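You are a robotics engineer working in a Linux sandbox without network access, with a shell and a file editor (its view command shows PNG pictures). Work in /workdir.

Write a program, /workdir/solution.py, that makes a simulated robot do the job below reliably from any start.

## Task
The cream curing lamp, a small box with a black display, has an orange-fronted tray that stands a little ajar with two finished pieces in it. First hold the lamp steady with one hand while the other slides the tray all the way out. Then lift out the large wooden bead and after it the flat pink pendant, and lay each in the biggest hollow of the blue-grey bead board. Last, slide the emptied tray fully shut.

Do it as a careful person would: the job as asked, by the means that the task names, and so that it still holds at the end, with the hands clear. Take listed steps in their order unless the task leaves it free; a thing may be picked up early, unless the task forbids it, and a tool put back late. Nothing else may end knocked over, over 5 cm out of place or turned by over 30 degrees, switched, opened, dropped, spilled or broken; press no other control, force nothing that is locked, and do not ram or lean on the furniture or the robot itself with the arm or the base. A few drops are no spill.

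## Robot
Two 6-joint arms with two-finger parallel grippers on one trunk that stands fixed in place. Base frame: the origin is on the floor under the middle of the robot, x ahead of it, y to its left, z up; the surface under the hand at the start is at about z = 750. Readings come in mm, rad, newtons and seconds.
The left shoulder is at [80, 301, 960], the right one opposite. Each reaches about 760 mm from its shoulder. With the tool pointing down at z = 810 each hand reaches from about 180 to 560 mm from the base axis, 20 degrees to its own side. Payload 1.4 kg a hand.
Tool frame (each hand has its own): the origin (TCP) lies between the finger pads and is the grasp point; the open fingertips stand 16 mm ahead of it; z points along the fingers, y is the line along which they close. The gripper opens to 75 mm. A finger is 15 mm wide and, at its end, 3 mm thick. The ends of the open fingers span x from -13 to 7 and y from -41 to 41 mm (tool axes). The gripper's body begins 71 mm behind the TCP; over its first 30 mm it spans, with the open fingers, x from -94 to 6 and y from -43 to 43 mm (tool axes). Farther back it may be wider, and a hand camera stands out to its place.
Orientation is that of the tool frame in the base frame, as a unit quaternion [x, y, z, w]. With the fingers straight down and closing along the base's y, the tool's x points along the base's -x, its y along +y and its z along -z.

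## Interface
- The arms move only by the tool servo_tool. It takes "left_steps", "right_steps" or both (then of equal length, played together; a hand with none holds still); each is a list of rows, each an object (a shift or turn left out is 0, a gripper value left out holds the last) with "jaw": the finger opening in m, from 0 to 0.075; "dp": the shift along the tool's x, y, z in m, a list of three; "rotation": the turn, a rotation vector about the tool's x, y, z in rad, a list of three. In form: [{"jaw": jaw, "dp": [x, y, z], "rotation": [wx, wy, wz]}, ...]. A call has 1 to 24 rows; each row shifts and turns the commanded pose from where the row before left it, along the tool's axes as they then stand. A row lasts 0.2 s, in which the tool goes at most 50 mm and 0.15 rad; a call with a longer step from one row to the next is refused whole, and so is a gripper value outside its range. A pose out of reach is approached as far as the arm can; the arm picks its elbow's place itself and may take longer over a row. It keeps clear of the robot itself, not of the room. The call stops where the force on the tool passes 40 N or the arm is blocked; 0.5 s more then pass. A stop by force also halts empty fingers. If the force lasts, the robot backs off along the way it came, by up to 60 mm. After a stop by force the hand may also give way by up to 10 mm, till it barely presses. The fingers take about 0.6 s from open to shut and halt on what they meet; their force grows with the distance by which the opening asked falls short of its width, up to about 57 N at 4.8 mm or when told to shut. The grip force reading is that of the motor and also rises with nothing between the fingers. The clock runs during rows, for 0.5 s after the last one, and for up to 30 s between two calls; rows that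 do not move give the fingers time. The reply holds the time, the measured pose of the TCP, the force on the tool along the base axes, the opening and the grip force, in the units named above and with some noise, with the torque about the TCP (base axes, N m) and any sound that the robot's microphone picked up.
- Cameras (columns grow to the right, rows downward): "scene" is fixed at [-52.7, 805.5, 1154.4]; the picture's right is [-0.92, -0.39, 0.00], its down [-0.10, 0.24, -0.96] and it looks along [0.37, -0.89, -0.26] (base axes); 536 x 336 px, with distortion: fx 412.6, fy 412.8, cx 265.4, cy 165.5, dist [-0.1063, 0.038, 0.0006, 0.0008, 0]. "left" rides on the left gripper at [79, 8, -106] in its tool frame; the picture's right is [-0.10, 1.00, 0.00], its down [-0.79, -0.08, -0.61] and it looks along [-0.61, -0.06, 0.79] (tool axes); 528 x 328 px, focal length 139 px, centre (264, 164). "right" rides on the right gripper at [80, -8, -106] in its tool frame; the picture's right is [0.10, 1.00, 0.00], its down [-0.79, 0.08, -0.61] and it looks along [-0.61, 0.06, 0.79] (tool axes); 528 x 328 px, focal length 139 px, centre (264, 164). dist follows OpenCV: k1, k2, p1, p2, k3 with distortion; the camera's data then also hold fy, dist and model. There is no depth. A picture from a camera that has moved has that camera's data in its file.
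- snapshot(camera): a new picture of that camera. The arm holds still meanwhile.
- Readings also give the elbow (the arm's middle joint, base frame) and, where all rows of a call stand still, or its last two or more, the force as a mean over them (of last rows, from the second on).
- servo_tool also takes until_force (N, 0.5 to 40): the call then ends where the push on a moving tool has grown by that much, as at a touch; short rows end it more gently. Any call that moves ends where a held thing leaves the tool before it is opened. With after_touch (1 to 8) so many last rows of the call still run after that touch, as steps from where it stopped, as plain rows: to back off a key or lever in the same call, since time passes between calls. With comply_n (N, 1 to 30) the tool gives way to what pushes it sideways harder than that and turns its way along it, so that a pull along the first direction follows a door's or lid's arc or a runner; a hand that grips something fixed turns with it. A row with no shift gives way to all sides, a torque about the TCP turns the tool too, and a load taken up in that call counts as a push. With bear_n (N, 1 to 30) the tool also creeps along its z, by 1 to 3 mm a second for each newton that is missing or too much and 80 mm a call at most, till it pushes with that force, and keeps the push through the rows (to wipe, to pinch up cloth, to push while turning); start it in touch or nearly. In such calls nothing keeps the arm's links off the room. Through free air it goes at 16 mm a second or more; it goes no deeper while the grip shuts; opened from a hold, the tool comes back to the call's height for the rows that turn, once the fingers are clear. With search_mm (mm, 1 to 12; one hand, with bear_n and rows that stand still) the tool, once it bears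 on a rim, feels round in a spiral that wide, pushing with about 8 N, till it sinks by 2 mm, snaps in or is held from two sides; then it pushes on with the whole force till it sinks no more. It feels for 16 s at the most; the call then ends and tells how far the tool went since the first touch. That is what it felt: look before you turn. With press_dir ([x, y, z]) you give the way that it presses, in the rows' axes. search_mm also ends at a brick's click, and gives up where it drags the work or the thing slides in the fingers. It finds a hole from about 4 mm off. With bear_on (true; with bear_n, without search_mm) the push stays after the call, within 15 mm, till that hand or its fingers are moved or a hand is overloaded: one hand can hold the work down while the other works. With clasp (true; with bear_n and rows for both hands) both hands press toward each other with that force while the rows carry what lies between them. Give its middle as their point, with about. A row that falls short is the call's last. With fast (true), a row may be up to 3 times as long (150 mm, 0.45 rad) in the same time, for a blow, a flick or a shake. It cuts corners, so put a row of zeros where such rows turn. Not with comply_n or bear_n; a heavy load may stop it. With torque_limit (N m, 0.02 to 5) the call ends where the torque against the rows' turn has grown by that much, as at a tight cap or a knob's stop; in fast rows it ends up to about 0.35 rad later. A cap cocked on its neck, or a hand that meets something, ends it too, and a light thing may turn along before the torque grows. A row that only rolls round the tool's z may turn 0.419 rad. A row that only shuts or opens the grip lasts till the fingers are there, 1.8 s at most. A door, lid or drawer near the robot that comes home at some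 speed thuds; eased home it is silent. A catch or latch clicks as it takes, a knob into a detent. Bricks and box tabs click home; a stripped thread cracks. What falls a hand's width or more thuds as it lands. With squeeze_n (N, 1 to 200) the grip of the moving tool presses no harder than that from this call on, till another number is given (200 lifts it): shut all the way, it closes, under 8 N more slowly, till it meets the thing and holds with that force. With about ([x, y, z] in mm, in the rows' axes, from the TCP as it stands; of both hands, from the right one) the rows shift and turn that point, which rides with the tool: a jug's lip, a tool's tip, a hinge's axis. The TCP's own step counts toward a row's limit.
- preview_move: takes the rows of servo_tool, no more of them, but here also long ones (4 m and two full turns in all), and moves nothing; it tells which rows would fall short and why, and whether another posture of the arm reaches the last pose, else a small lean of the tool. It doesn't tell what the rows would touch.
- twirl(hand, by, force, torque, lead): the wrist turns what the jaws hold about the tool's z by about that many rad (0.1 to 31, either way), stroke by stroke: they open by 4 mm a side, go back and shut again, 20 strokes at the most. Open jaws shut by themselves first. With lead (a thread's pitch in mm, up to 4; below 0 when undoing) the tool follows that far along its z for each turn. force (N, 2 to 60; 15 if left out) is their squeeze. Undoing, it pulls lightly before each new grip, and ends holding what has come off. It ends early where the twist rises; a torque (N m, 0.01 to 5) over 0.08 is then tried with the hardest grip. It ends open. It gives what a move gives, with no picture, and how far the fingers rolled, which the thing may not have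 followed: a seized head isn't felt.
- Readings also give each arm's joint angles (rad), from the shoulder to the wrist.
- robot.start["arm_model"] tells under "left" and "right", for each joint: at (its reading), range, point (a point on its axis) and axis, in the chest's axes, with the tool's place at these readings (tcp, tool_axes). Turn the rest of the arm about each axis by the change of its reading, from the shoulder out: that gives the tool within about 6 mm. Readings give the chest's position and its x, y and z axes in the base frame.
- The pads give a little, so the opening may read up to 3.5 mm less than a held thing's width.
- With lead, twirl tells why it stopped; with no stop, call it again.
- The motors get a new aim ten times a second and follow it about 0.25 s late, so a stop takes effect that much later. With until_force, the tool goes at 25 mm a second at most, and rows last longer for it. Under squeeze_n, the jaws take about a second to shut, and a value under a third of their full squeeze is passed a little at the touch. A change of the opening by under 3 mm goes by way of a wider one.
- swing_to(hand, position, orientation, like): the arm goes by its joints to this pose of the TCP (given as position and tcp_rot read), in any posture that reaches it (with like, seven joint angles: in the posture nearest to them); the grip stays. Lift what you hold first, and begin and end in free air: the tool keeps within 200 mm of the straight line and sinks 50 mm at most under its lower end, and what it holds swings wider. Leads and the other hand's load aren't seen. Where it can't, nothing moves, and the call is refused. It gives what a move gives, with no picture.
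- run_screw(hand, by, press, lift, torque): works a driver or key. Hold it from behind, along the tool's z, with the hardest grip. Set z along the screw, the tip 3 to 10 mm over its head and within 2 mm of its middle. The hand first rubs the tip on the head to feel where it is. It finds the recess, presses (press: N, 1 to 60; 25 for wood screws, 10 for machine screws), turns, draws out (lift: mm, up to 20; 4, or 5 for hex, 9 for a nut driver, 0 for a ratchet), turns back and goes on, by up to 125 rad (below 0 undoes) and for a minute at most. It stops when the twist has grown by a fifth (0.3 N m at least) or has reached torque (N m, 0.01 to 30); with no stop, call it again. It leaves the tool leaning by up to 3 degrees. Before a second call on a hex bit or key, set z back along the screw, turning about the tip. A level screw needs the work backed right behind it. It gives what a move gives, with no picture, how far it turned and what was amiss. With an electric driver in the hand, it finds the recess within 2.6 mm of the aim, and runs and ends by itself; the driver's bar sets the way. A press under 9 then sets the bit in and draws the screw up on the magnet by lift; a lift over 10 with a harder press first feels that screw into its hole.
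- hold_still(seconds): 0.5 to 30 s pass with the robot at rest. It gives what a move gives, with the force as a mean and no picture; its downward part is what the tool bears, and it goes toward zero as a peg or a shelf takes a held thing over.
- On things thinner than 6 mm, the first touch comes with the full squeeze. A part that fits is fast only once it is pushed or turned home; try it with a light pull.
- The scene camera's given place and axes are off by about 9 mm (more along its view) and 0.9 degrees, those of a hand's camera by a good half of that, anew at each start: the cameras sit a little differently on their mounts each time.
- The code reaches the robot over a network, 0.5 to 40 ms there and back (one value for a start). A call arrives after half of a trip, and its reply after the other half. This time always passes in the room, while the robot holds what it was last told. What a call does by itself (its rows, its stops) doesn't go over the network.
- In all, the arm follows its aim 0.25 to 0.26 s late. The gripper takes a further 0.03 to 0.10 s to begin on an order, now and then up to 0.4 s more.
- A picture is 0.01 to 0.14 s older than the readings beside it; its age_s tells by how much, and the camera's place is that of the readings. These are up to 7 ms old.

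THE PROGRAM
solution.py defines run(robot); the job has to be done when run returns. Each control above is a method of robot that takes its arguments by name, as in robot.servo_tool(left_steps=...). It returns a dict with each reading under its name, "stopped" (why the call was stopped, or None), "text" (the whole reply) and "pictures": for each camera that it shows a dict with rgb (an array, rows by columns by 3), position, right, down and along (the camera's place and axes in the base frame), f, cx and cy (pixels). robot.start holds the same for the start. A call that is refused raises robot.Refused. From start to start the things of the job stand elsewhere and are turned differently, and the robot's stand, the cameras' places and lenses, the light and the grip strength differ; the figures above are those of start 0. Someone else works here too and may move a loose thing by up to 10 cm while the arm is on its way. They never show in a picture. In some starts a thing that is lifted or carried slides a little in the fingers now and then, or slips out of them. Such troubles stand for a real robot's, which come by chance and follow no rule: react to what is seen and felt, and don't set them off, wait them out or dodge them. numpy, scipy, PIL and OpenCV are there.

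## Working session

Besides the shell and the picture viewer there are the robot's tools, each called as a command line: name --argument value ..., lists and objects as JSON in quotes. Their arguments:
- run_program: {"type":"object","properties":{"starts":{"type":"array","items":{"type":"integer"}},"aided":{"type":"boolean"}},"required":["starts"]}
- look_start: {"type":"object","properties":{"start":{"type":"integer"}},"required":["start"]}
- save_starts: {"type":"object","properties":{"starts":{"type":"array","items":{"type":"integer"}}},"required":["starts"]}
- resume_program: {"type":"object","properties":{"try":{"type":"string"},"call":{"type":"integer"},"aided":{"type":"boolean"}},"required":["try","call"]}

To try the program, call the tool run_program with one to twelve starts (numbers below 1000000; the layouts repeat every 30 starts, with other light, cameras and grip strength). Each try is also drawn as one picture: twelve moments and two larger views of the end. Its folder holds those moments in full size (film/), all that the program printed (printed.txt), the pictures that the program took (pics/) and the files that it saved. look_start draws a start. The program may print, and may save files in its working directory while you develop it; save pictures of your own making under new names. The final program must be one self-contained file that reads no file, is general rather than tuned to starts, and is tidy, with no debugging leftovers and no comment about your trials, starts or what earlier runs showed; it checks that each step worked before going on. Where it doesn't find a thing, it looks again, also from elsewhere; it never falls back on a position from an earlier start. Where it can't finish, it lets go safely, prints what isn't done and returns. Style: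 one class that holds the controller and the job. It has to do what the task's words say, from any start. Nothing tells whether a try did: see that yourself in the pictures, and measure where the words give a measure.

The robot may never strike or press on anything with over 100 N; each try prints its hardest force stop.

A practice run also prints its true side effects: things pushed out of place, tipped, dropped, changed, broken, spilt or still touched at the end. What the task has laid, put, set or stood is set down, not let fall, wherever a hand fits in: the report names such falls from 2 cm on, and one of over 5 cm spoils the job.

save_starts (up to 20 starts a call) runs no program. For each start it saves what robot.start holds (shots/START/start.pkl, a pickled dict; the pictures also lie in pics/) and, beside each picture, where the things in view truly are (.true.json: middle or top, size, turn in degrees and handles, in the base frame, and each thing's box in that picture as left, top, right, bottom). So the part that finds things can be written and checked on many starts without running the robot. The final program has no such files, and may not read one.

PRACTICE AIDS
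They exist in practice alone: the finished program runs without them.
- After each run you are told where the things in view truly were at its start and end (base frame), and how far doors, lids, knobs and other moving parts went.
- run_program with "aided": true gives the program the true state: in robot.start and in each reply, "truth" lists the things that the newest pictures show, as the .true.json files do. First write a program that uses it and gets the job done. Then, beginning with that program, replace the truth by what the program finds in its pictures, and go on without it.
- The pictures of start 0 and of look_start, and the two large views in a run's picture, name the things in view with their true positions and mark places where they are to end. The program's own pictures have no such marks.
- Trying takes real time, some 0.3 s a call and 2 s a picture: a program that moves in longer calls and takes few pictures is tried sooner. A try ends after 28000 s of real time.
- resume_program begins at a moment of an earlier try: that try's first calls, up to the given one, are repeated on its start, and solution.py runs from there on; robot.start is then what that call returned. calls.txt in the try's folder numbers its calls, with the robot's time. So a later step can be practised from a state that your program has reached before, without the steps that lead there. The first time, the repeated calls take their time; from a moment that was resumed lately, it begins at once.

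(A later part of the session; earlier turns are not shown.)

run_program --starts '[370,371,372,373,374,375,376,377,378,379]'

```text
start 370: the program ran to its end; ended at 282 s after 135 calls; force stops 0; side effects: none; picture: runs/069_start370/film.png
truly, at the start (base frame, mm): uv resin lamp middle [416.0, -58.0, 790.0], turned -123.0 degrees; uv lamp tray middle [381.0, -35.0, 768.0], slid to 20.0 (shut 0.0, open 95.0); near bead board big well top [298.0, -399.0, 754.0], turned 36.0 degrees; uv lamp start key middle [369.0, -75.0, 829.0], slid to -0.0 (shut 0.0, open 2.0); clear elastic spool middle [415.0, -392.0, 770.0], turned 36.0 degrees; near bead board middle [325.0, -435.0, 757.0], turned 36.0 degrees; white triangle scoop middle [273.0, -525.0, 770.0], turned -118.0 degrees; hair claw jaw middle [213.0, -602.0, 767.0], turned to -0.0 degrees (shut 0.0, open 38.0); orange segment hair claw middle [215.0, -601.0, 757.0], turned -135.0 degrees; pouch drawstring middle [282.0, -611.0, 753.0]; uv resin lamp cord middle [541.0, -57.0, 779.0]; cotton drawstring pouch middle [214.0, -614.0, 752.0], its own corners [[204.0, -537.0, 756.0], [136.0, -608.0, 756.0], [215.0, -687.0, 750.0], [281.0, -627.0, 752.0]], 100% lying open
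truly, at the end (base frame, mm): uv resin lamp middle [416.0, -58.0, 790.0], turned -123.0 degrees; uv lamp tray middle [397.0, -46.0, 768.0], slid to -0.0 (shut 0.0, open 95.0); large wooden bead middle [312.0, -387.0, 761.0], turned 136.0 degrees; near bead board big well top [298.0, -399.0, 754.0], turned 36.0 degrees; resin pendant middle [279.0, -410.0, 756.0], turned 160.0 degrees; near bead board middle [325.0, -435.0, 757.0], turned 36.0 degrees; white triangle scoop middle [273.0, -525.0, 770.0], turned -118.0 degrees; clear elastic spool middle [415.0, -392.0, 770.0], turned 36.0 degrees; hair claw jaw middle [213.0, -602.0, 767.0], turned to -0.0 degrees (shut 0.0, open 38.0); orange segment hair claw middle [215.0, -601.0, 757.0], turned -135.0 degrees; cotton drawstring pouch middle [214.0, -614.0, 752.0], its own corners [[204.0, -537.0, 756.0], [136.0, -608.0, 756.0], [215.0, -687.0, 750.0], [281.0, -627.0, 752.0]], 100% lying open; lid middle [92.0, -693.0, 815.0], turned -135.0 degrees; pouch drawstring middle [195.0, -684.0, 752.0]; jar of blue pony beads middle [92.0, -693.0, 784.0], turned -135.0 degrees; uv lamp start key middle [369.0, -75.0, 829.0], slid to -0.0 (shut 0.0, open 2.0); lid middle [39.0, -746.0, 815.0], turned -135.0 degrees
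truly, parts that move: uv lamp tray slides from 0 (shut) to 95 (open) mm: 20 at the start, -0 to 95 on the way, -0 at the end; uv lamp start key slides from 0 (shut) to 2 (open) mm: -0 at the start, -0 to -0 on the way, -0 at the end; hair claw jaw turns from 0 (shut) to 38 (open) degrees: -0 at the start, -0 to -0 on the way, -0 at the end; tweezer arm turns from 0 (shut) to 8 (open) degrees: -0 at the start, -0 to -0 on the way, -0 at the end; cleaner lid turns from 0 (shut) to 102 (open) degrees: -0 at the start, -0 to -0 on the way, -0 at the end; cleaner start key slides from 0 (shut) to 2 (open) mm: -0 at the start, -0 to -0 on the way, -0 at the end; dial turns from 0 (shut) to 355 (open) degrees: 0 at the start, 0 to 0 on the way, 0 at the end
The job is done.

start 371: the program ran to its end; ended at 290 s after 137 calls; force stops 0; side effects: none; picture: runs/069_start371/film.png
truly, at the start (base frame, mm): uv resin lamp middle [300.0, 155.0, 790.0], turned -13.0 degrees; uv lamp tray middle [290.0, 114.0, 768.0], slid to 20.0 (shut 0.0, open 95.0); large wooden bead middle [269.0, 119.0, 771.0], turned -13.0 degrees; near bead board big well top [507.0, -81.0, 754.0], turned -14.0 degrees; resin pendant middle [306.0, 116.0, 766.0], turned -13.0 degrees; uv lamp start key middle [332.0, 117.0, 829.0], slid to -0.0 (shut 0.0, open 2.0); white triangle scoop middle [395.0, -144.0, 770.0], turned -167.0 degrees; uv resin lamp cord middle [322.0, 261.0, 771.0]; near bead board middle [497.0, -125.0, 757.0], turned -14.0 degrees; uv resin lamp plug middle [440.0, 270.0, 771.0], turned -90.0 degrees; clear elastic spool middle [588.0, -166.0, 770.0], turned -14.0 degrees; metal bangle middle [525.0, 210.0, 753.0], turned -90.0 degrees;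 resin pendant middle [513.0, 305.0, 752.0], turned -60.0 degrees; resin pendant middle [523.0, 339.0, 752.0], turned -85.0 degrees; hair claw jaw middle [526.0, -376.0, 767.0], turned to -0.0 degrees (shut 0.0, open 38.0); orange segment hair claw middle [527.0, -373.0, 757.0], turned -90.0 degrees
truly, at the end (base frame, mm): uv resin lamp middle [300.0, 155.0, 790.0], turned -13.0 degrees; uv lamp tray middle [295.0, 134.0, 768.0], slid to -0.0 (shut 0.0, open 95.0); large wooden bead middle [485.0, -80.0, 761.0], turned -157.0 degrees; near bead board big well top [507.0, -81.0, 754.0], turned -14.0 degrees; resin pendant middle [532.0, -86.0, 756.0], turned -84.0 degrees; uv resin lamp cord middle [322.0, 261.0, 771.0]; uv resin lamp plug middle [440.0, 270.0, 771.0], turned -90.0 degrees; lid middle [505.0, -525.0, 815.0], turned -90.0 degrees; uv lamp start key middle [332.0, 117.0, 829.0], slid to -0.0 (shut 0.0, open 2.0); jar of blue pony beads middle [505.0, -525.0, 784.0], turned -90.0 degrees; lid middle [505.0, -600.0, 815.0], turned -90.0 degrees; hair claw jaw middle [526.0, -376.0, 767.0], turned to -0.0 degrees (shut 0.0, open 38.0); resin pendant middle [523.0, 339.0, 752.0], turned -85.0 degrees; resin pendant middle [513.0, 305.0, 752.0], turned -60.0 degrees; orange segment hair claw middle [527.0, -373.0, 757.0], turned -90.0 degrees; cotton drawstring pouch middle [535.0, -383.0, 752.0], its own corners [[474.0, -336.0, 756.0], [476.0, -434.0, 756.0], [587.0, -434.0, 750.0], [592.0, -345.0, 752.0]], 100% lying open
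truly, parts that move: uv lamp tray slides from 0 (shut) to 95 (open) mm: 20 at the start, -0 to 95 on the way, -0 at the end; uv lamp start key slides from 0 (shut) to 2 (open) mm: -0 at the start, -0 to -0 on the way, -0 at the end; hair claw jaw turns from 0 (shut) to 38 (open) degrees: -0 at the start, -0 to -0 on the way, -0 at the end; dial turns from 0 (shut) to 355 (open) degrees: 0 at the start, 0 to 0 on the way, 0 at the end; cleaner lid turns from 0 (shut) to 102 (open) degrees: -0 at the start, -0 to -0 on the way, -0 at the end; cleaner start key slides from 0 (shut) to 2 (open) mm: -0 at the start, -0 to -0 on the way, -0 at the end; tweezer arm turns from 0 (shut) to 8 (open) degrees: -0 at the start, -0 to -0 on the way, -0 at the end
The job is done.

start 372: the program ran to its end; ended at 485 s after 240 calls; force stops 0; side effects: none; picture: runs/069_start372/film.png
truly, at the start (base frame, mm): uv resin lamp middle [586.0, 96.0, 790.0], turned -151.0 degrees; uv lamp tray middle [566.0, 132.0, 768.0], slid to 20.0 (shut 0.0, open 95.0); large wooden bead middle [585.0, 143.0, 771.0], turned -151.0 degrees; near bead board big well top [573.0, -206.0, 754.0], turned -39.0 degrees; resin pendant middle [555.0, 121.0, 766.0], turned -151.0 degrees; uv lamp start key middle [537.0, 103.0, 829.0], slid to -0.0 (shut 0.0, open 2.0); white triangle scoop middle [445.0, -213.0, 770.0], turned 167.0 degrees; near bead board middle [545.0, -240.0, 757.0], turned -39.0 degrees; hair claw jaw middle [425.0, -390.0, 767.0], turned to -0.0 degrees (shut 0.0, open 38.0); orange segment hair claw middle [427.0, -389.0, 757.0], turned -135.0 degrees; cotton drawstring pouch middle [426.0, -402.0, 752.0], its own corners [[416.0, -325.0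, 756.0], [348.0, -396.0, 756.0], [427.0, -475.0, 750.0], [494.0, -415.0, 752.0]], 100% lying open; lid middle [304.0, -481.0, 815.0], turned -135.0 degrees
truly, at the end (base frame, mm): uv resin lamp middle [586.0, 96.0, 790.0], turned -151.0 degrees; uv lamp tray middle [576.0, 115.0, 768.0], slid to -0.0 (shut 0.0, open 95.0); large wooden bead middle [555.0, -193.0, 761.0], turned 109.0 degrees; near bead board big well top [573.0, -206.0, 754.0], turned -39.0 degrees; resin pendant middle [585.0, -222.0, 756.0], turned -133.0 degrees; lid middle [304.0, -481.0, 815.0], turned -135.0 degrees; lid middle [251.0, -534.0, 815.0], turned -135.0 degrees; jar of blue pony beads middle [304.0, -481.0, 784.0], turned -135.0 degrees; jar of lilac round beads middle [251.0, -534.0, 784.0], turned -135.0 degrees; teaspoon middle [318.0, -551.0, 757.0], turned -131.0 degrees; hair claw jaw middle [425.0, -390.0, 767.0], turned to -0.0 degrees (shut 0.0, open 38.0); pouch drawstring middle [407.0, -472.0, 752.0]; cotton drawstring pouch middle [426.0, -402.0, 752.0], its own corners [[416.0, -325.0, 756.0], [348.0, -396.0, 756.0], [427.0, -475.0, 750.0], [494.0, -415.0, 752.0]], 100% lying open; orange segment hair claw middle [427.0, -389.0, 757.0], turned -135.0 degrees; kitchen scale middle [184.0, -700.0, 759.0], turned -135.0 degrees; white triangle scoop middle [445.0, -213.0, 770.0], turned 167.0 degrees
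truly, parts that move: uv lamp tray slides from 0 (shut) to 95 (open) mm: 20 at the start, -0 to 95 on the way, -0 at the end; uv lamp start key slides from 0 (shut) to 2 (open) mm: -0 at the start, -0 to -0 on the way, -0 at the end; hair claw jaw turns from 0 (shut) to 38 (open) degrees: -0 at the start, -0 to -0 on the way, -0 at the end; tweezer arm turns from 0 (shut) to 8 (open) degrees: -0 at the start, -0 to -0 on the way, -0 at the end
Trouble: the pendant is no longer where it was.
The job is done.

start 373: the program ran to its end; ended at 464 s after 231 calls; force stops 0; side effects: uv lamp plug tipped; uv lamp plug was pushed out of place; picture: runs/069_start373/film.png
truly, at the start (base frame, mm): uv resin lamp middle [386.0, 127.0, 790.0], turned 141.0 degrees; uv lamp tray middle [412.0, 160.0, 768.0], slid to 20.0 (shut 0.0, open 95.0); large wooden bead middle [429.0, 146.0, 771.0], turned 141.0 degrees; near bead board big well top [559.0, -220.0, 754.0], turned 175.0 degrees; resin pendant middle [397.0, 165.0, 766.0], turned 141.0 degrees; uv lamp start key middle [373.0, 175.0, 829.0], slid to -0.0 (shut 0.0, open 2.0); uv resin lamp plug middle [385.0, -9.0, 771.0], turned -90.0 degrees; uv resin lamp cord middle [398.0, 9.0, 772.0]; clear elastic spool middle [467.0, -149.0, 770.0], turned 175.0 degrees; near bead board middle [563.0, -175.0, 757.0], turned 175.0 degrees; resin pendant middle [613.0, 254.0, 752.0], turned -60.0 degrees; resin pendant middle [623.0, 289.0, 752.0], turned -85.0 degrees; metal bangle middle [625.0, 160.0, 753.0], turned -90.0 degrees
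truly, at the end (base frame, mm): uv resin lamp middle [385.0, 126.0, 790.0], turned 141.0 degrees; uv lamp tray middle [402.0, 147.0, 768.0], slid to 4.7 (shut 0.0, open 95.0); large wooden bead middle [529.0, -218.0, 761.0], turned 106.0 degrees; near bead board big well top [559.0, -220.0, 754.0], turned 175.0 degrees; resin pendant middle [564.0, -216.0, 756.0], turned 90.0 degrees; uv lamp start key middle [373.0, 175.0, 829.0], slid to -0.0 (shut 0.0, open 2.0); clear elastic spool middle [467.0, -149.0, 770.0], turned 175.0 degrees; lid middle [605.0, -575.0, 815.0], turned -90.0 degrees; resin pendant middle [623.0, 289.0, 752.0], turned -85.0 degrees; hair claw jaw middle [626.0, -426.0, 767.0], turned to -0.0 degrees (shut 0.0, open 38.0); jar of blue pony beads middle [605.0, -575.0, 784.0], turned -90.0 degrees; resin pendant middle [613.0, 254.0, 752.0], turned -60.0 degrees
truly, parts that move: uv lamp tray slides from 0 (shut) to 95 (open) mm: 20 at the start, 4.1 to 95 on the way, 4.7 at the end; uv lamp start key slides from 0 (shut) to 2 (open) mm: -0 at the start, -0 to -0 on the way, -0 at the end; dial turns from 0 (shut) to 355 (open) degrees: 0 at the start, 0 to 0 on the way, 0 at the end; hair claw jaw turns from 0 (shut) to 38 (open) degrees: -0 at the start, -0 to -0 on the way, -0 at the end; cleaner start key slides from 0 (shut) to 2 (open) mm: -0 at the start, -0 to -0 on the way, -0 at the end; cleaner lid turns from 0 (shut) to 102 (open) degrees: -0 at the start, -0 to -0 on the way, -0 at the end
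Not done: shut the tray; see that the bead still lies in the big hollow; see that the pendant still lies in the big hollow.

start 374: the program ran to its end; ended at 392 s after 181 calls; force stops 0; side effects: none; picture: runs/069_start374/film.png
truly, at the start (base frame, mm): uv resin lamp middle [536.0, 115.0, 790.0], turned -59.0 degrees; uv lamp tray middle [499.0, 93.0, 768.0], slid to 20.0 (shut 0.0, open 95.0); large wooden bead middle [488.0, 112.0, 771.0], turned -59.0 degrees; near bead board big well top [630.0, -165.0, 754.0], turned -126.0 degrees; resin pendant middle [511.0, 83.0, 766.0], turned -59.0 degrees; uv lamp start key middle [530.0, 65.0, 829.0], slid to -0.0 (shut 0.0, open 2.0); clear elastic spool middle [521.0, -207.0, 770.0], turned -126.0 degrees; hair claw jaw middle [425.0, -320.0, 767.0], turned to -0.0 degrees (shut 0.0, open 38.0); orange segment hair claw middle [427.0, -318.0, 757.0], turned -135.0 degrees; cotton drawstring pouch middle [426.0, -331.0, 752.0], its own corners [[416.0, -254.0, 756.0], [348.0, -325.0, 756.0], [427.0, -404.0, 750.0], [493.0, -344.0, 752.0]], 100% lying open; lid middle [304.0, -410.0, 815.0], turned -135.0 degrees; near bead board middle [594.0, -139.0, 757.0], turned -126.0 degrees; jar of blue pony beads middle [304.0, -410.0, 784.0], turned -135.0 degrees; pouch drawstring middle [494.0, -328.0, 753.0]; white triangle scoop middle [615.0, -37.0, 770.0], turned 80.0 degrees; pouch drawstring middle [407.0, -401.0, 752.0]
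truly, at the end (base frame, mm): uv resin lamp middle [536.0, 115.0, 790.0], turned -59.0 degrees; uv lamp tray middle [517.0, 103.0, 768.0], slid to -0.0 (shut 0.0, open 95.0); large wooden bead middle [617.0, -188.0, 761.0], turned -121.0 degrees; near bead board big well top [630.0, -165.0, 754.0], turned -126.0 degrees; resin pendant middle [643.0, -149.0, 756.0], turned -76.0 degrees; lid middle [251.0, -463.0, 815.0], turned -135.0 degrees; lid middle [304.0, -410.0, 815.0], turned -135.0 degrees; jar of lilac round beads middle [251.0, -463.0, 784.0], turned -135.0 degrees; jar of blue pony beads middle [304.0, -410.0, 784.0], turned -135.0 degrees; teaspoon middle [318.0, -481.0, 757.0], turned -131.0 degrees; kitchen scale middle [184.0, -629.0, 759.0], turned -135.0 degrees; kitchen scale tare button middle [84.0, -607.0, 769.0], slid to -0.0 (shut 0.0, open 2.0); hair claw jaw middle [425.0, -320.0, 767.0], turned to -0.0 degrees (shut 0.0, open 38.0); cotton drawstring pouch middle [426.0, -331.0, 752.0], its own corners [[416.0, -254.0, 756.0], [348.0, -325.0, 756.0], [427.0, -404.0, 750.0], [493.0, -344.0, 752.0]], 100% lying open; orange segment hair claw middle [427.0, -318.0, 757.0], turned -135.0 degrees; jade bead strand middle [431.0, -616.0, 760.0]
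truly, parts that move: uv lamp tray slides from 0 (shut) to 95 (open) mm: 20 at the start, -0 to 95 on the way, -0 at the end; uv lamp start key slides from 0 (shut) to 2 (open) mm: -0 at the start, -0 to -0 on the way, -0 at the end; hair claw jaw turns from 0 (shut) to 38 (open) degrees: -0 at the start, -0 to -0 on the way, -0 at the end; kitchen scale tare button slides from 0 (shut) to 2 (open) mm: -0 at the start, -0 to -0 on the way, -0 at the end
Trouble: the board is no longer where it was.
The job is done.

start 375: the program ran to its end; ended at 352 s after 176 calls; force stops 0; side effects: none; picture: runs/069_start375/film.png
truly, at the start (base frame, mm): uv resin lamp middle [288.0, 51.0, 790.0], turned 173.0 degrees; uv lamp tray middle [293.0, 93.0, 768.0], slid to 20.1 (shut 0.0, open 95.0); large wooden bead middle [315.0, 90.0, 771.0], turned 172.0 degrees; near bead board big well top [457.0, -191.0, 754.0], turned -173.0 degrees; resin pendant middle [278.0, 89.0, 766.0], turned 172.0 degrees; metal bangle middle [525.0, 260.0, 753.0], turned -90.0 degrees; uv lamp start key middle [252.0, 86.0, 829.0], slid to -0.0 (shut 0.0, open 2.0); resin pendant middle [513.0, 354.0, 752.0], turned -60.0 degrees; clear elastic spool middle [352.0, -140.0, 770.0], turned -173.0 degrees; uv resin lamp plug middle [382.0, -6.0, 778.0], turned -103.0 degrees; resin pendant middle [523.0, 389.0, 752.0], turned -85.0 degrees; uv resin lamp cord middle [359.0, -25.0, 763.0]; cleaner start key middle [675.0, 258.0, 801.0], slid to -0.0 (shut 0.0, open 2.0); near bead board middle [452.0, -146.0, 757.0], turned -173.0 degrees; white triangle scoop middle [540.0, -92.0, 770.0], turned 33.0 degrees; cleaner lid middle [759.0, 300.0, 858.0], turned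 to -0.0 degrees (shut 0.0, open 102.0)
truly, at the end (base frame, mm): uv resin lamp middle [288.0, 51.0, 790.0], turned 173.0 degrees; uv lamp tray middle [291.0, 73.0, 768.0], slid to -0.0 (shut 0.0, open 95.0); large wooden bead middle [439.0, -200.0, 761.0], turned 116.0 degrees; near bead board big well top [457.0, -191.0, 754.0], turned -173.0 degrees; resin pendant middle [487.0, -190.0, 756.0], turned -135.0 degrees; lid middle [505.0, -475.0, 815.0], turned -90.0 degrees; lid middle [505.0, -550.0, 815.0], turned -90.0 degrees; jar of blue pony beads middle [505.0, -475.0, 784.0], turned -90.0 degrees; resin pendant middle [513.0, 354.0, 752.0], turned -60.0 degrees; jar of lilac round beads middle [505.0, -550.0, 784.0], turned -90.0 degrees; resin pendant middle [523.0, 389.0, 752.0], turned -85.0 degrees; uv lamp start key middle [252.0, 86.0, 829.0], slid to -0.0 (shut 0.0, open 2.0); hair claw jaw middle [526.0, -326.0, 767.0], turned to -0.0 degrees (shut 0.0, open 38.0); clear elastic spool middle [352.0, -140.0, 770.0], turned -173.0 degrees; orange segment hair claw middle [527.0, -323.0, 757.0], turned -90.0 degrees; cotton drawstring pouch middle [535.0, -333.0, 752.0], its own corners [[474.0, -286.0, 756.0], [476.0, -384.0, 756.0], [587.0, -384.0, 750.0], [592.0, -295.0, 752.0]], 100% lying open
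truly, parts that move: uv lamp tray slides from 0 (shut) to 95 (open) mm: 20.1 at the start, -0 to 95 on the way, -0 at the end; uv lamp start key slides from 0 (shut) to 2 (open) mm: -0 at the start, -0 to -0 on the way, -0 at the end; cleaner start key slides from 0 (shut) to 2 (open) mm: -0 at the start, -0 to -0 on the way, -0 at the end; cleaner lid turns from 0 (shut) to 102 (open) degrees: -0 at the start, -0 to -0 on the way, -0 at the end; dial turns from 0 (shut) to 355 (open) degrees: 0 at the start, 0 to 0 on the way, 0 at the end; hair claw jaw turns from 0 (shut) to 38 (open) degrees: -0 at the start, -0 to -0 on the way, -0 at the end
The job is done.

start 376: the program ran to its end; ended at 377 s after 179 calls; force stops 0; side effects: none; picture: runs/069_start376/film.png
truly, at the start (base frame, mm): uv resin lamp middle [569.0, 121.0, 790.0], turned -87.0 degrees; uv lamp tray middle [527.0, 119.0, 768.0], slid to 20.0 (shut 0.0, open 95.0); large wooden bead middle [526.0, 141.0, 771.0], turned -87.0 degrees; near bead board big well top [462.0, -266.0, 754.0], turned 129.0 degrees; clear elastic spool middle [448.0, -150.0, 770.0], turned 129.0 degrees; near bead board middle [496.0, -238.0, 757.0], turned 129.0 degrees; hair claw jaw middle [425.0, -390.0, 767.0], turned to -0.0 degrees (shut 0.0, open 38.0); orange segment hair claw middle [427.0, -389.0, 757.0], turned -135.0 degrees; lid middle [304.0, -481.0, 815.0], turned -135.0 degrees; cotton drawstring pouch middle [426.0, -402.0, 752.0], its own corners [[416.0, -325.0, 756.0], [348.0, -396.0, 756.0], [427.0, -475.0, 750.0], [493.0, -415.0, 752.0]], 100% lying open
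truly, at the end (base frame, mm): uv resin lamp middle [569.0, 121.0, 790.0], turned -87.0 degrees; uv lamp tray middle [547.0, 120.0, 768.0], slid to -0.0 (shut 0.0, open 95.0); large wooden bead middle [469.0, -282.0, 761.0], turned -167.0 degrees; near bead board big well top [462.0, -266.0, 754.0], turned 129.0 degrees; resin pendant middle [450.0, -251.0, 756.0], turned -104.0 degrees; lid middle [304.0, -481.0, 815.0], turned -135.0 degrees; lid middle [251.0, -534.0, 815.0], turned -135.0 degrees; jar of blue pony beads middle [304.0, -481.0, 784.0], turned -135.0 degrees; jar of lilac round beads middle [251.0, -534.0, 784.0], turned -135.0 degrees; teaspoon middle [318.0, -552.0, 757.0], turned -131.0 degrees; hair claw jaw middle [425.0, -390.0, 767.0], turned to -0.0 degrees (shut 0.0, open 38.0); cotton drawstring pouch middle [426.0, -402.0, 752.0], its own corners [[416.0, -325.0, 756.0], [348.0, -396.0, 756.0], [427.0, -475.0, 750.0], [493.0, -415.0, 752.0]], 100% lying open; orange segment hair claw middle [427.0, -389.0, 757.0], turned -135.0 degrees; kitchen scale middle [184.0, -700.0, 759.0], turned -135.0 degrees; kitchen scale tare button middle [84.0, -678.0, 769.0], slid to -0.0 (shut 0.0, open 2.0); ash pearl box middle [478.0, -636.0, 769.0], turned -134.0 degrees
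truly, parts that move: uv lamp tray slides from 0 (shut) to 95 (open) mm: 20 at the start, -0 to 95 on the way, -0 at the end; hair claw jaw turns from 0 (shut) to 38 (open) degrees: -0 at the start, -0 to -0 on the way, -0 at the end; tweezer arm turns from 0 (shut) to 8 (open) degrees: -0 at the start, -0 to -0 on the way, -0 at the end; uv lamp start key slides from 0 (shut) to 2 (open) mm: -0 at the start, -0 to -0 on the way, -0 at the end; cleaner start key slides from 0 (shut) to 2 (open) mm: -0 at the start, -0 to -0 on the way, -0 at the end; kitchen scale tare button slides from 0 (shut) to 2 (open) mm: -0 at the start, -0 to -0 on the way, -0 at the end
The job is done.

start 377: the program ran to its end; ended at 359 s after 161 calls; force stops 0; side effects: none; picture: runs/069_start377/film.png
truly, at the start (base frame, mm): uv resin lamp middle [300.0, 28.0, 790.0], turned 134.0 degrees; uv lamp tray middle [330.0, 57.0, 768.0], slid to 20.0 (shut 0.0, open 95.0); large wooden bead middle [346.0, 41.0, 771.0], turned 134.0 degrees; near bead board big well top [572.0, -141.0, 754.0], turned -79.0 degrees; resin pendant middle [316.0, 64.0, 766.0], turned 134.0 degrees; uv resin lamp cord middle [243.0, -74.0, 779.0]; uv resin lamp plug middle [290.0, -105.0, 771.0], turned -90.0 degrees; uv lamp start key middle [294.0, 78.0, 829.0], slid to -0.0 (shut 0.0, open 2.0); white triangle scoop middle [468.0, -66.0, 770.0], turned 128.0 degrees; near bead board middle [528.0, -150.0, 757.0], turned -79.0 degrees; metal bangle middle [525.0, 210.0, 753.0], turned -90.0 degrees; resin pendant middle [513.0, 305.0, 752.0], turned -60.0 degrees; clear elastic spool middle [530.0, -250.0, 770.0], turned -79.0 degrees; resin pendant middle [523.0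, 339.0, 752.0], turned -85.0 degrees; hair claw jaw middle [526.0, -376.0, 767.0], turned to -0.0 degrees (shut 0.0, open 38.0)
truly, at the end (base frame, mm): uv resin lamp middle [300.0, 28.0, 790.0], turned 134.0 degrees; uv lamp tray middle [316.0, 43.0, 768.0], slid to -0.0 (shut 0.0, open 95.0); large wooden bead middle [572.0, -162.0, 761.0], turned 30.0 degrees; near bead board big well top [572.0, -141.0, 754.0], turned -79.0 degrees; resin pendant middle [565.0, -120.0, 756.0], turned 11.0 degrees; lid middle [505.0, -525.0, 815.0], turned -90.0 degrees; jar of blue pony beads middle [505.0, -525.0, 784.0], turned -90.0 degrees; hair claw jaw middle [526.0, -376.0, 767.0], turned to -0.0 degrees (shut 0.0, open 38.0); lid middle [505.0, -600.0, 815.0], turned -90.0 degrees; orange segment hair claw middle [527.0, -373.0, 757.0], turned -90.0 degrees; cotton drawstring pouch middle [535.0, -383.0, 752.0], its own corners [[474.0, -336.0, 756.0], [476.0, -434.0, 756.0], [587.0, -434.0, 750.0], [592.0, -345.0, 752.0]], 100% lying open; uv resin lamp plug middle [290.0, -105.0, 771.0], turned -90.0 degrees; jar of lilac round beads middle [505.0, -600.0, 784.0], turned -90.0 degrees; resin pendant middle [523.0, 339.0, 752.0], turned -85.0 degrees; resin pendant middle [513.0, 305.0, 752.0], turned -60.0 degrees; clear elastic spool middle [530.0, -250.0, 770.0], turned -79.0 degrees
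truly, parts that move: uv lamp tray slides from 0 (shut) to 95 (open) mm: 20 at the start, -0 to 95 on the way, -0 at the end; uv lamp start key slides from 0 (shut) to 2 (open) mm: -0 at the start, -0 to -0 on the way, -0 at the end; hair claw jaw turns from 0 (shut) to 38 (open) degrees: -0 at the start, -0 to -0 on the way, -0 at the end; dial turns from 0 (shut) to 355 (open) degrees: 0 at the start, 0 to 0 on the way, 0 at the end; cleaner start key slides from 0 (shut) to 2 (open) mm: -0 at the start, -0 to -0 on the way, -0 at the end; tweezer arm turns from 0 (shut) to 8 (open) degrees: -0 at the start, -0 to -0 on the way, -0 at the end; cleaner lid turns from 0 (shut) to 102 (open) degrees: -0 at the start, -0 to -0 on the way, -0 at the end
The job is done.

start 378: the program ran to its end; ended at 345 s after 166 calls; force stops 0; side effects: none; picture: runs/069_start378/film.png
truly, at the start (base frame, mm): uv resin lamp middle [570.0, 93.0, 790.0], turned -77.0 degrees; uv lamp tray middle [529.0, 84.0, 768.0], slid to 20.0 (shut 0.0, open 95.0); large wooden bead middle [524.0, 106.0, 771.0], turned -77.0 degrees; near bead board big well top [412.0, -178.0, 754.0], turned 72.0 degrees; resin pendant middle [537.0, 71.0, 766.0], turned -77.0 degrees; clear elastic spool middle [503.0, -104.0, 770.0], turned 71.0 degrees; near bead board middle [455.0, -192.0, 757.0], turned 72.0 degrees; uv lamp start key middle [549.0, 48.0, 829.0], slid to -0.0 (shut 0.0, open 2.0); white triangle scoop middle [466.0, -294.0, 770.0], turned -82.0 degrees; hair claw jaw middle [354.0, -390.0, 767.0], turned to -0.0 degrees (shut 0.0, open 38.0); orange segment hair claw middle [356.0, -389.0, 757.0], turned -135.0 degrees; cotton drawstring pouch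 middle [355.0, -402.0, 752.0], its own corners [[345.0, -325.0, 756.0], [277.0, -396.0, 756.0], [356.0, -475.0, 750.0], [423.0, -415.0, 752.0]], 100% lying open; pouch drawstring middle [423.0, -399.0, 753.0]; lid middle [233.0, -481.0, 815.0], turned -135.0 degrees
truly, at the end (base frame, mm): uv resin lamp middle [570.0, 93.0, 790.0], turned -77.0 degrees; uv lamp tray middle [549.0, 89.0, 768.0], slid to 0.0 (shut 0.0, open 95.0); large wooden bead middle [401.0, -198.0, 761.0], turned -167.0 degrees; near bead board big well top [412.0, -178.0, 754.0], turned 72.0 degrees; resin pendant middle [417.0, -160.0, 756.0], turned -87.0 degrees; lid middle [233.0, -481.0, 815.0], turned -135.0 degrees; lid middle [180.0, -534.0, 815.0], turned -135.0 degrees; jar of blue pony beads middle [233.0, -481.0, 784.0], turned -135.0 degrees; jar of lilac round beads middle [180.0, -534.0, 784.0], turned -135.0 degrees; hair claw jaw middle [354.0, -390.0, 767.0], turned to -0.0 degrees (shut 0.0, open 38.0); pouch drawstring middle [336.0, -472.0, 752.0]; cotton drawstring pouch middle [355.0, -402.0, 752.0], its own corners [[345.0, -325.0, 756.0], [277.0, -396.0, 756.0], [356.0, -475.0, 750.0], [423.0, -415.0, 752.0]], 100% lying open; orange segment hair claw middle [356.0, -389.0, 757.0], turned -135.0 degrees; teaspoon middle [247.0, -552.0, 757.0], turned -131.0 degrees; white triangle scoop middle [466.0, -294.0, 770.0], turned -82.0 degrees; ash pearl box middle [407.0, -636.0, 769.0], turned -134.0 degrees
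truly, parts that move: uv lamp tray slides from 0 (shut) to 95 (open) mm: 20 at the start, -0 to 95 on the way, 0 at the end; uv lamp start key slides from 0 (shut) to 2 (open) mm: -0 at the start, -0 to -0 on the way, -0 at the end; hair claw jaw turns from 0 (shut) to 38 (open) degrees: -0 at the start, -0 to -0 on the way, -0 at the end; cleaner start key slides from 0 (shut) to 2 (open) mm: -0 at the start, -0 to -0 on the way, -0 at the end; tweezer arm turns from 0 (shut) to 8 (open) degrees: -0 at the start, -0 to -0 on the way, -0 at the end
The job is done.

start 379: the program ran to its end; ended at 386 s after 196 calls; force stops 0; side effects: none; picture: runs/069_start379/film.png
truly, at the start (base frame, mm): uv resin lamp middle [534.0, 114.0, 790.0], turned -89.0 degrees; uv lamp tray middle [492.0, 113.0, 768.0], slid to 20.0 (shut 0.0, open 95.0); large wooden bead middle [492.0, 135.0, 771.0], turned -89.0 degrees; near bead board big well top [458.0, -164.0, 754.0], turned 40.0 degrees; resin pendant middle [497.0, 98.0, 766.0], turned -89.0 degrees; uv lamp start key middle [504.0, 73.0, 829.0], slid to -0.0 (shut 0.0, open 2.0); near bead board middle [487.0, -199.0, 757.0], turned 40.0 degrees; white triangle scoop middle [442.0, -292.0, 770.0], turned -114.0 degrees; uv resin lamp cord middle [659.0, 180.0, 770.0]; clear elastic spool middle [574.0, -150.0, 770.0], turned 40.0 degrees; hair claw jaw middle [354.0, -390.0, 767.0], turned to -0.0 degrees (shut 0.0, open 38.0); orange segment hair claw middle [356.0, -389.0, 757.0], turned -135.0 degrees; cotton drawstring pouch middle [355.0, -402.0, 752.0], its own corners [[345.0, -325.0, 756.0], [277.0, -396.0, 756.0], [356.0, -475.0, 750.0], [423.0, -415.0, 752.0]], 100% lying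 open; pouch drawstring middle [423.0, -399.0, 753.0]; lid middle [233.0, -481.0, 815.0], turned -135.0 degrees
truly, at the end (base frame, mm): uv resin lamp middle [534.0, 114.0, 790.0], turned -89.0 degrees; uv lamp tray middle [512.0, 113.0, 768.0], slid to -0.0 (shut 0.0, open 95.0); large wooden bead middle [436.0, -185.0, 761.0], turned -164.0 degrees; near bead board big well top [458.0, -164.0, 754.0], turned 40.0 degrees; resin pendant middle [471.0, -162.0, 756.0], turned -65.0 degrees; lid middle [233.0, -481.0, 815.0], turned -135.0 degrees; lid middle [180.0, -534.0, 815.0], turned -135.0 degrees; jar of blue pony beads middle [233.0, -481.0, 784.0], turned -135.0 degrees; hair claw jaw middle [354.0, -390.0, 767.0], turned to -0.0 degrees (shut 0.0, open 38.0); jar of lilac round beads middle [180.0, -534.0, 784.0], turned -135.0 degrees; pouch drawstring middle [336.0, -472.0, 752.0]; cotton drawstring pouch middle [355.0, -402.0, 752.0], its own corners [[345.0, -325.0, 756.0], [277.0, -396.0, 756.0], [356.0, -475.0, 750.0], [423.0, -415.0, 752.0]], 100% lying open; orange segment hair claw middle [356.0, -389.0, 757.0], turned -135.0 degrees; teaspoon middle [247.0, -552.0, 757.0], turned -131.0 degrees; white triangle scoop middle [442.0, -292.0, 770.0], turned -114.0 degrees; ash pearl box middle [407.0, -636.0, 769.0], turned -134.0 degrees
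truly, parts that move: uv lamp tray slides from 0 (shut) to 95 (open) mm: 20 at the start, -0 to 95 on the way, -0 at the end; uv lamp start key slides from 0 (shut) to 2 (open) mm: -0 at the start, -0 to -0 on the way, -0 at the end; hair claw jaw turns from 0 (shut) to 38 (open) degrees: -0 at the start, -0 to -0 on the way, -0 at the end; cleaner start key slides from 0 (shut) to 2 (open) mm: -0 at the start, -0 to -0 on the way, -0 at the end; tweezer arm turns from 0 (shut) to 8 (open) degrees: -0 at the start, -0 to -0 on the way, -0 at the end
Trouble: the right hand does not settle at its goal.
The job is done.
```

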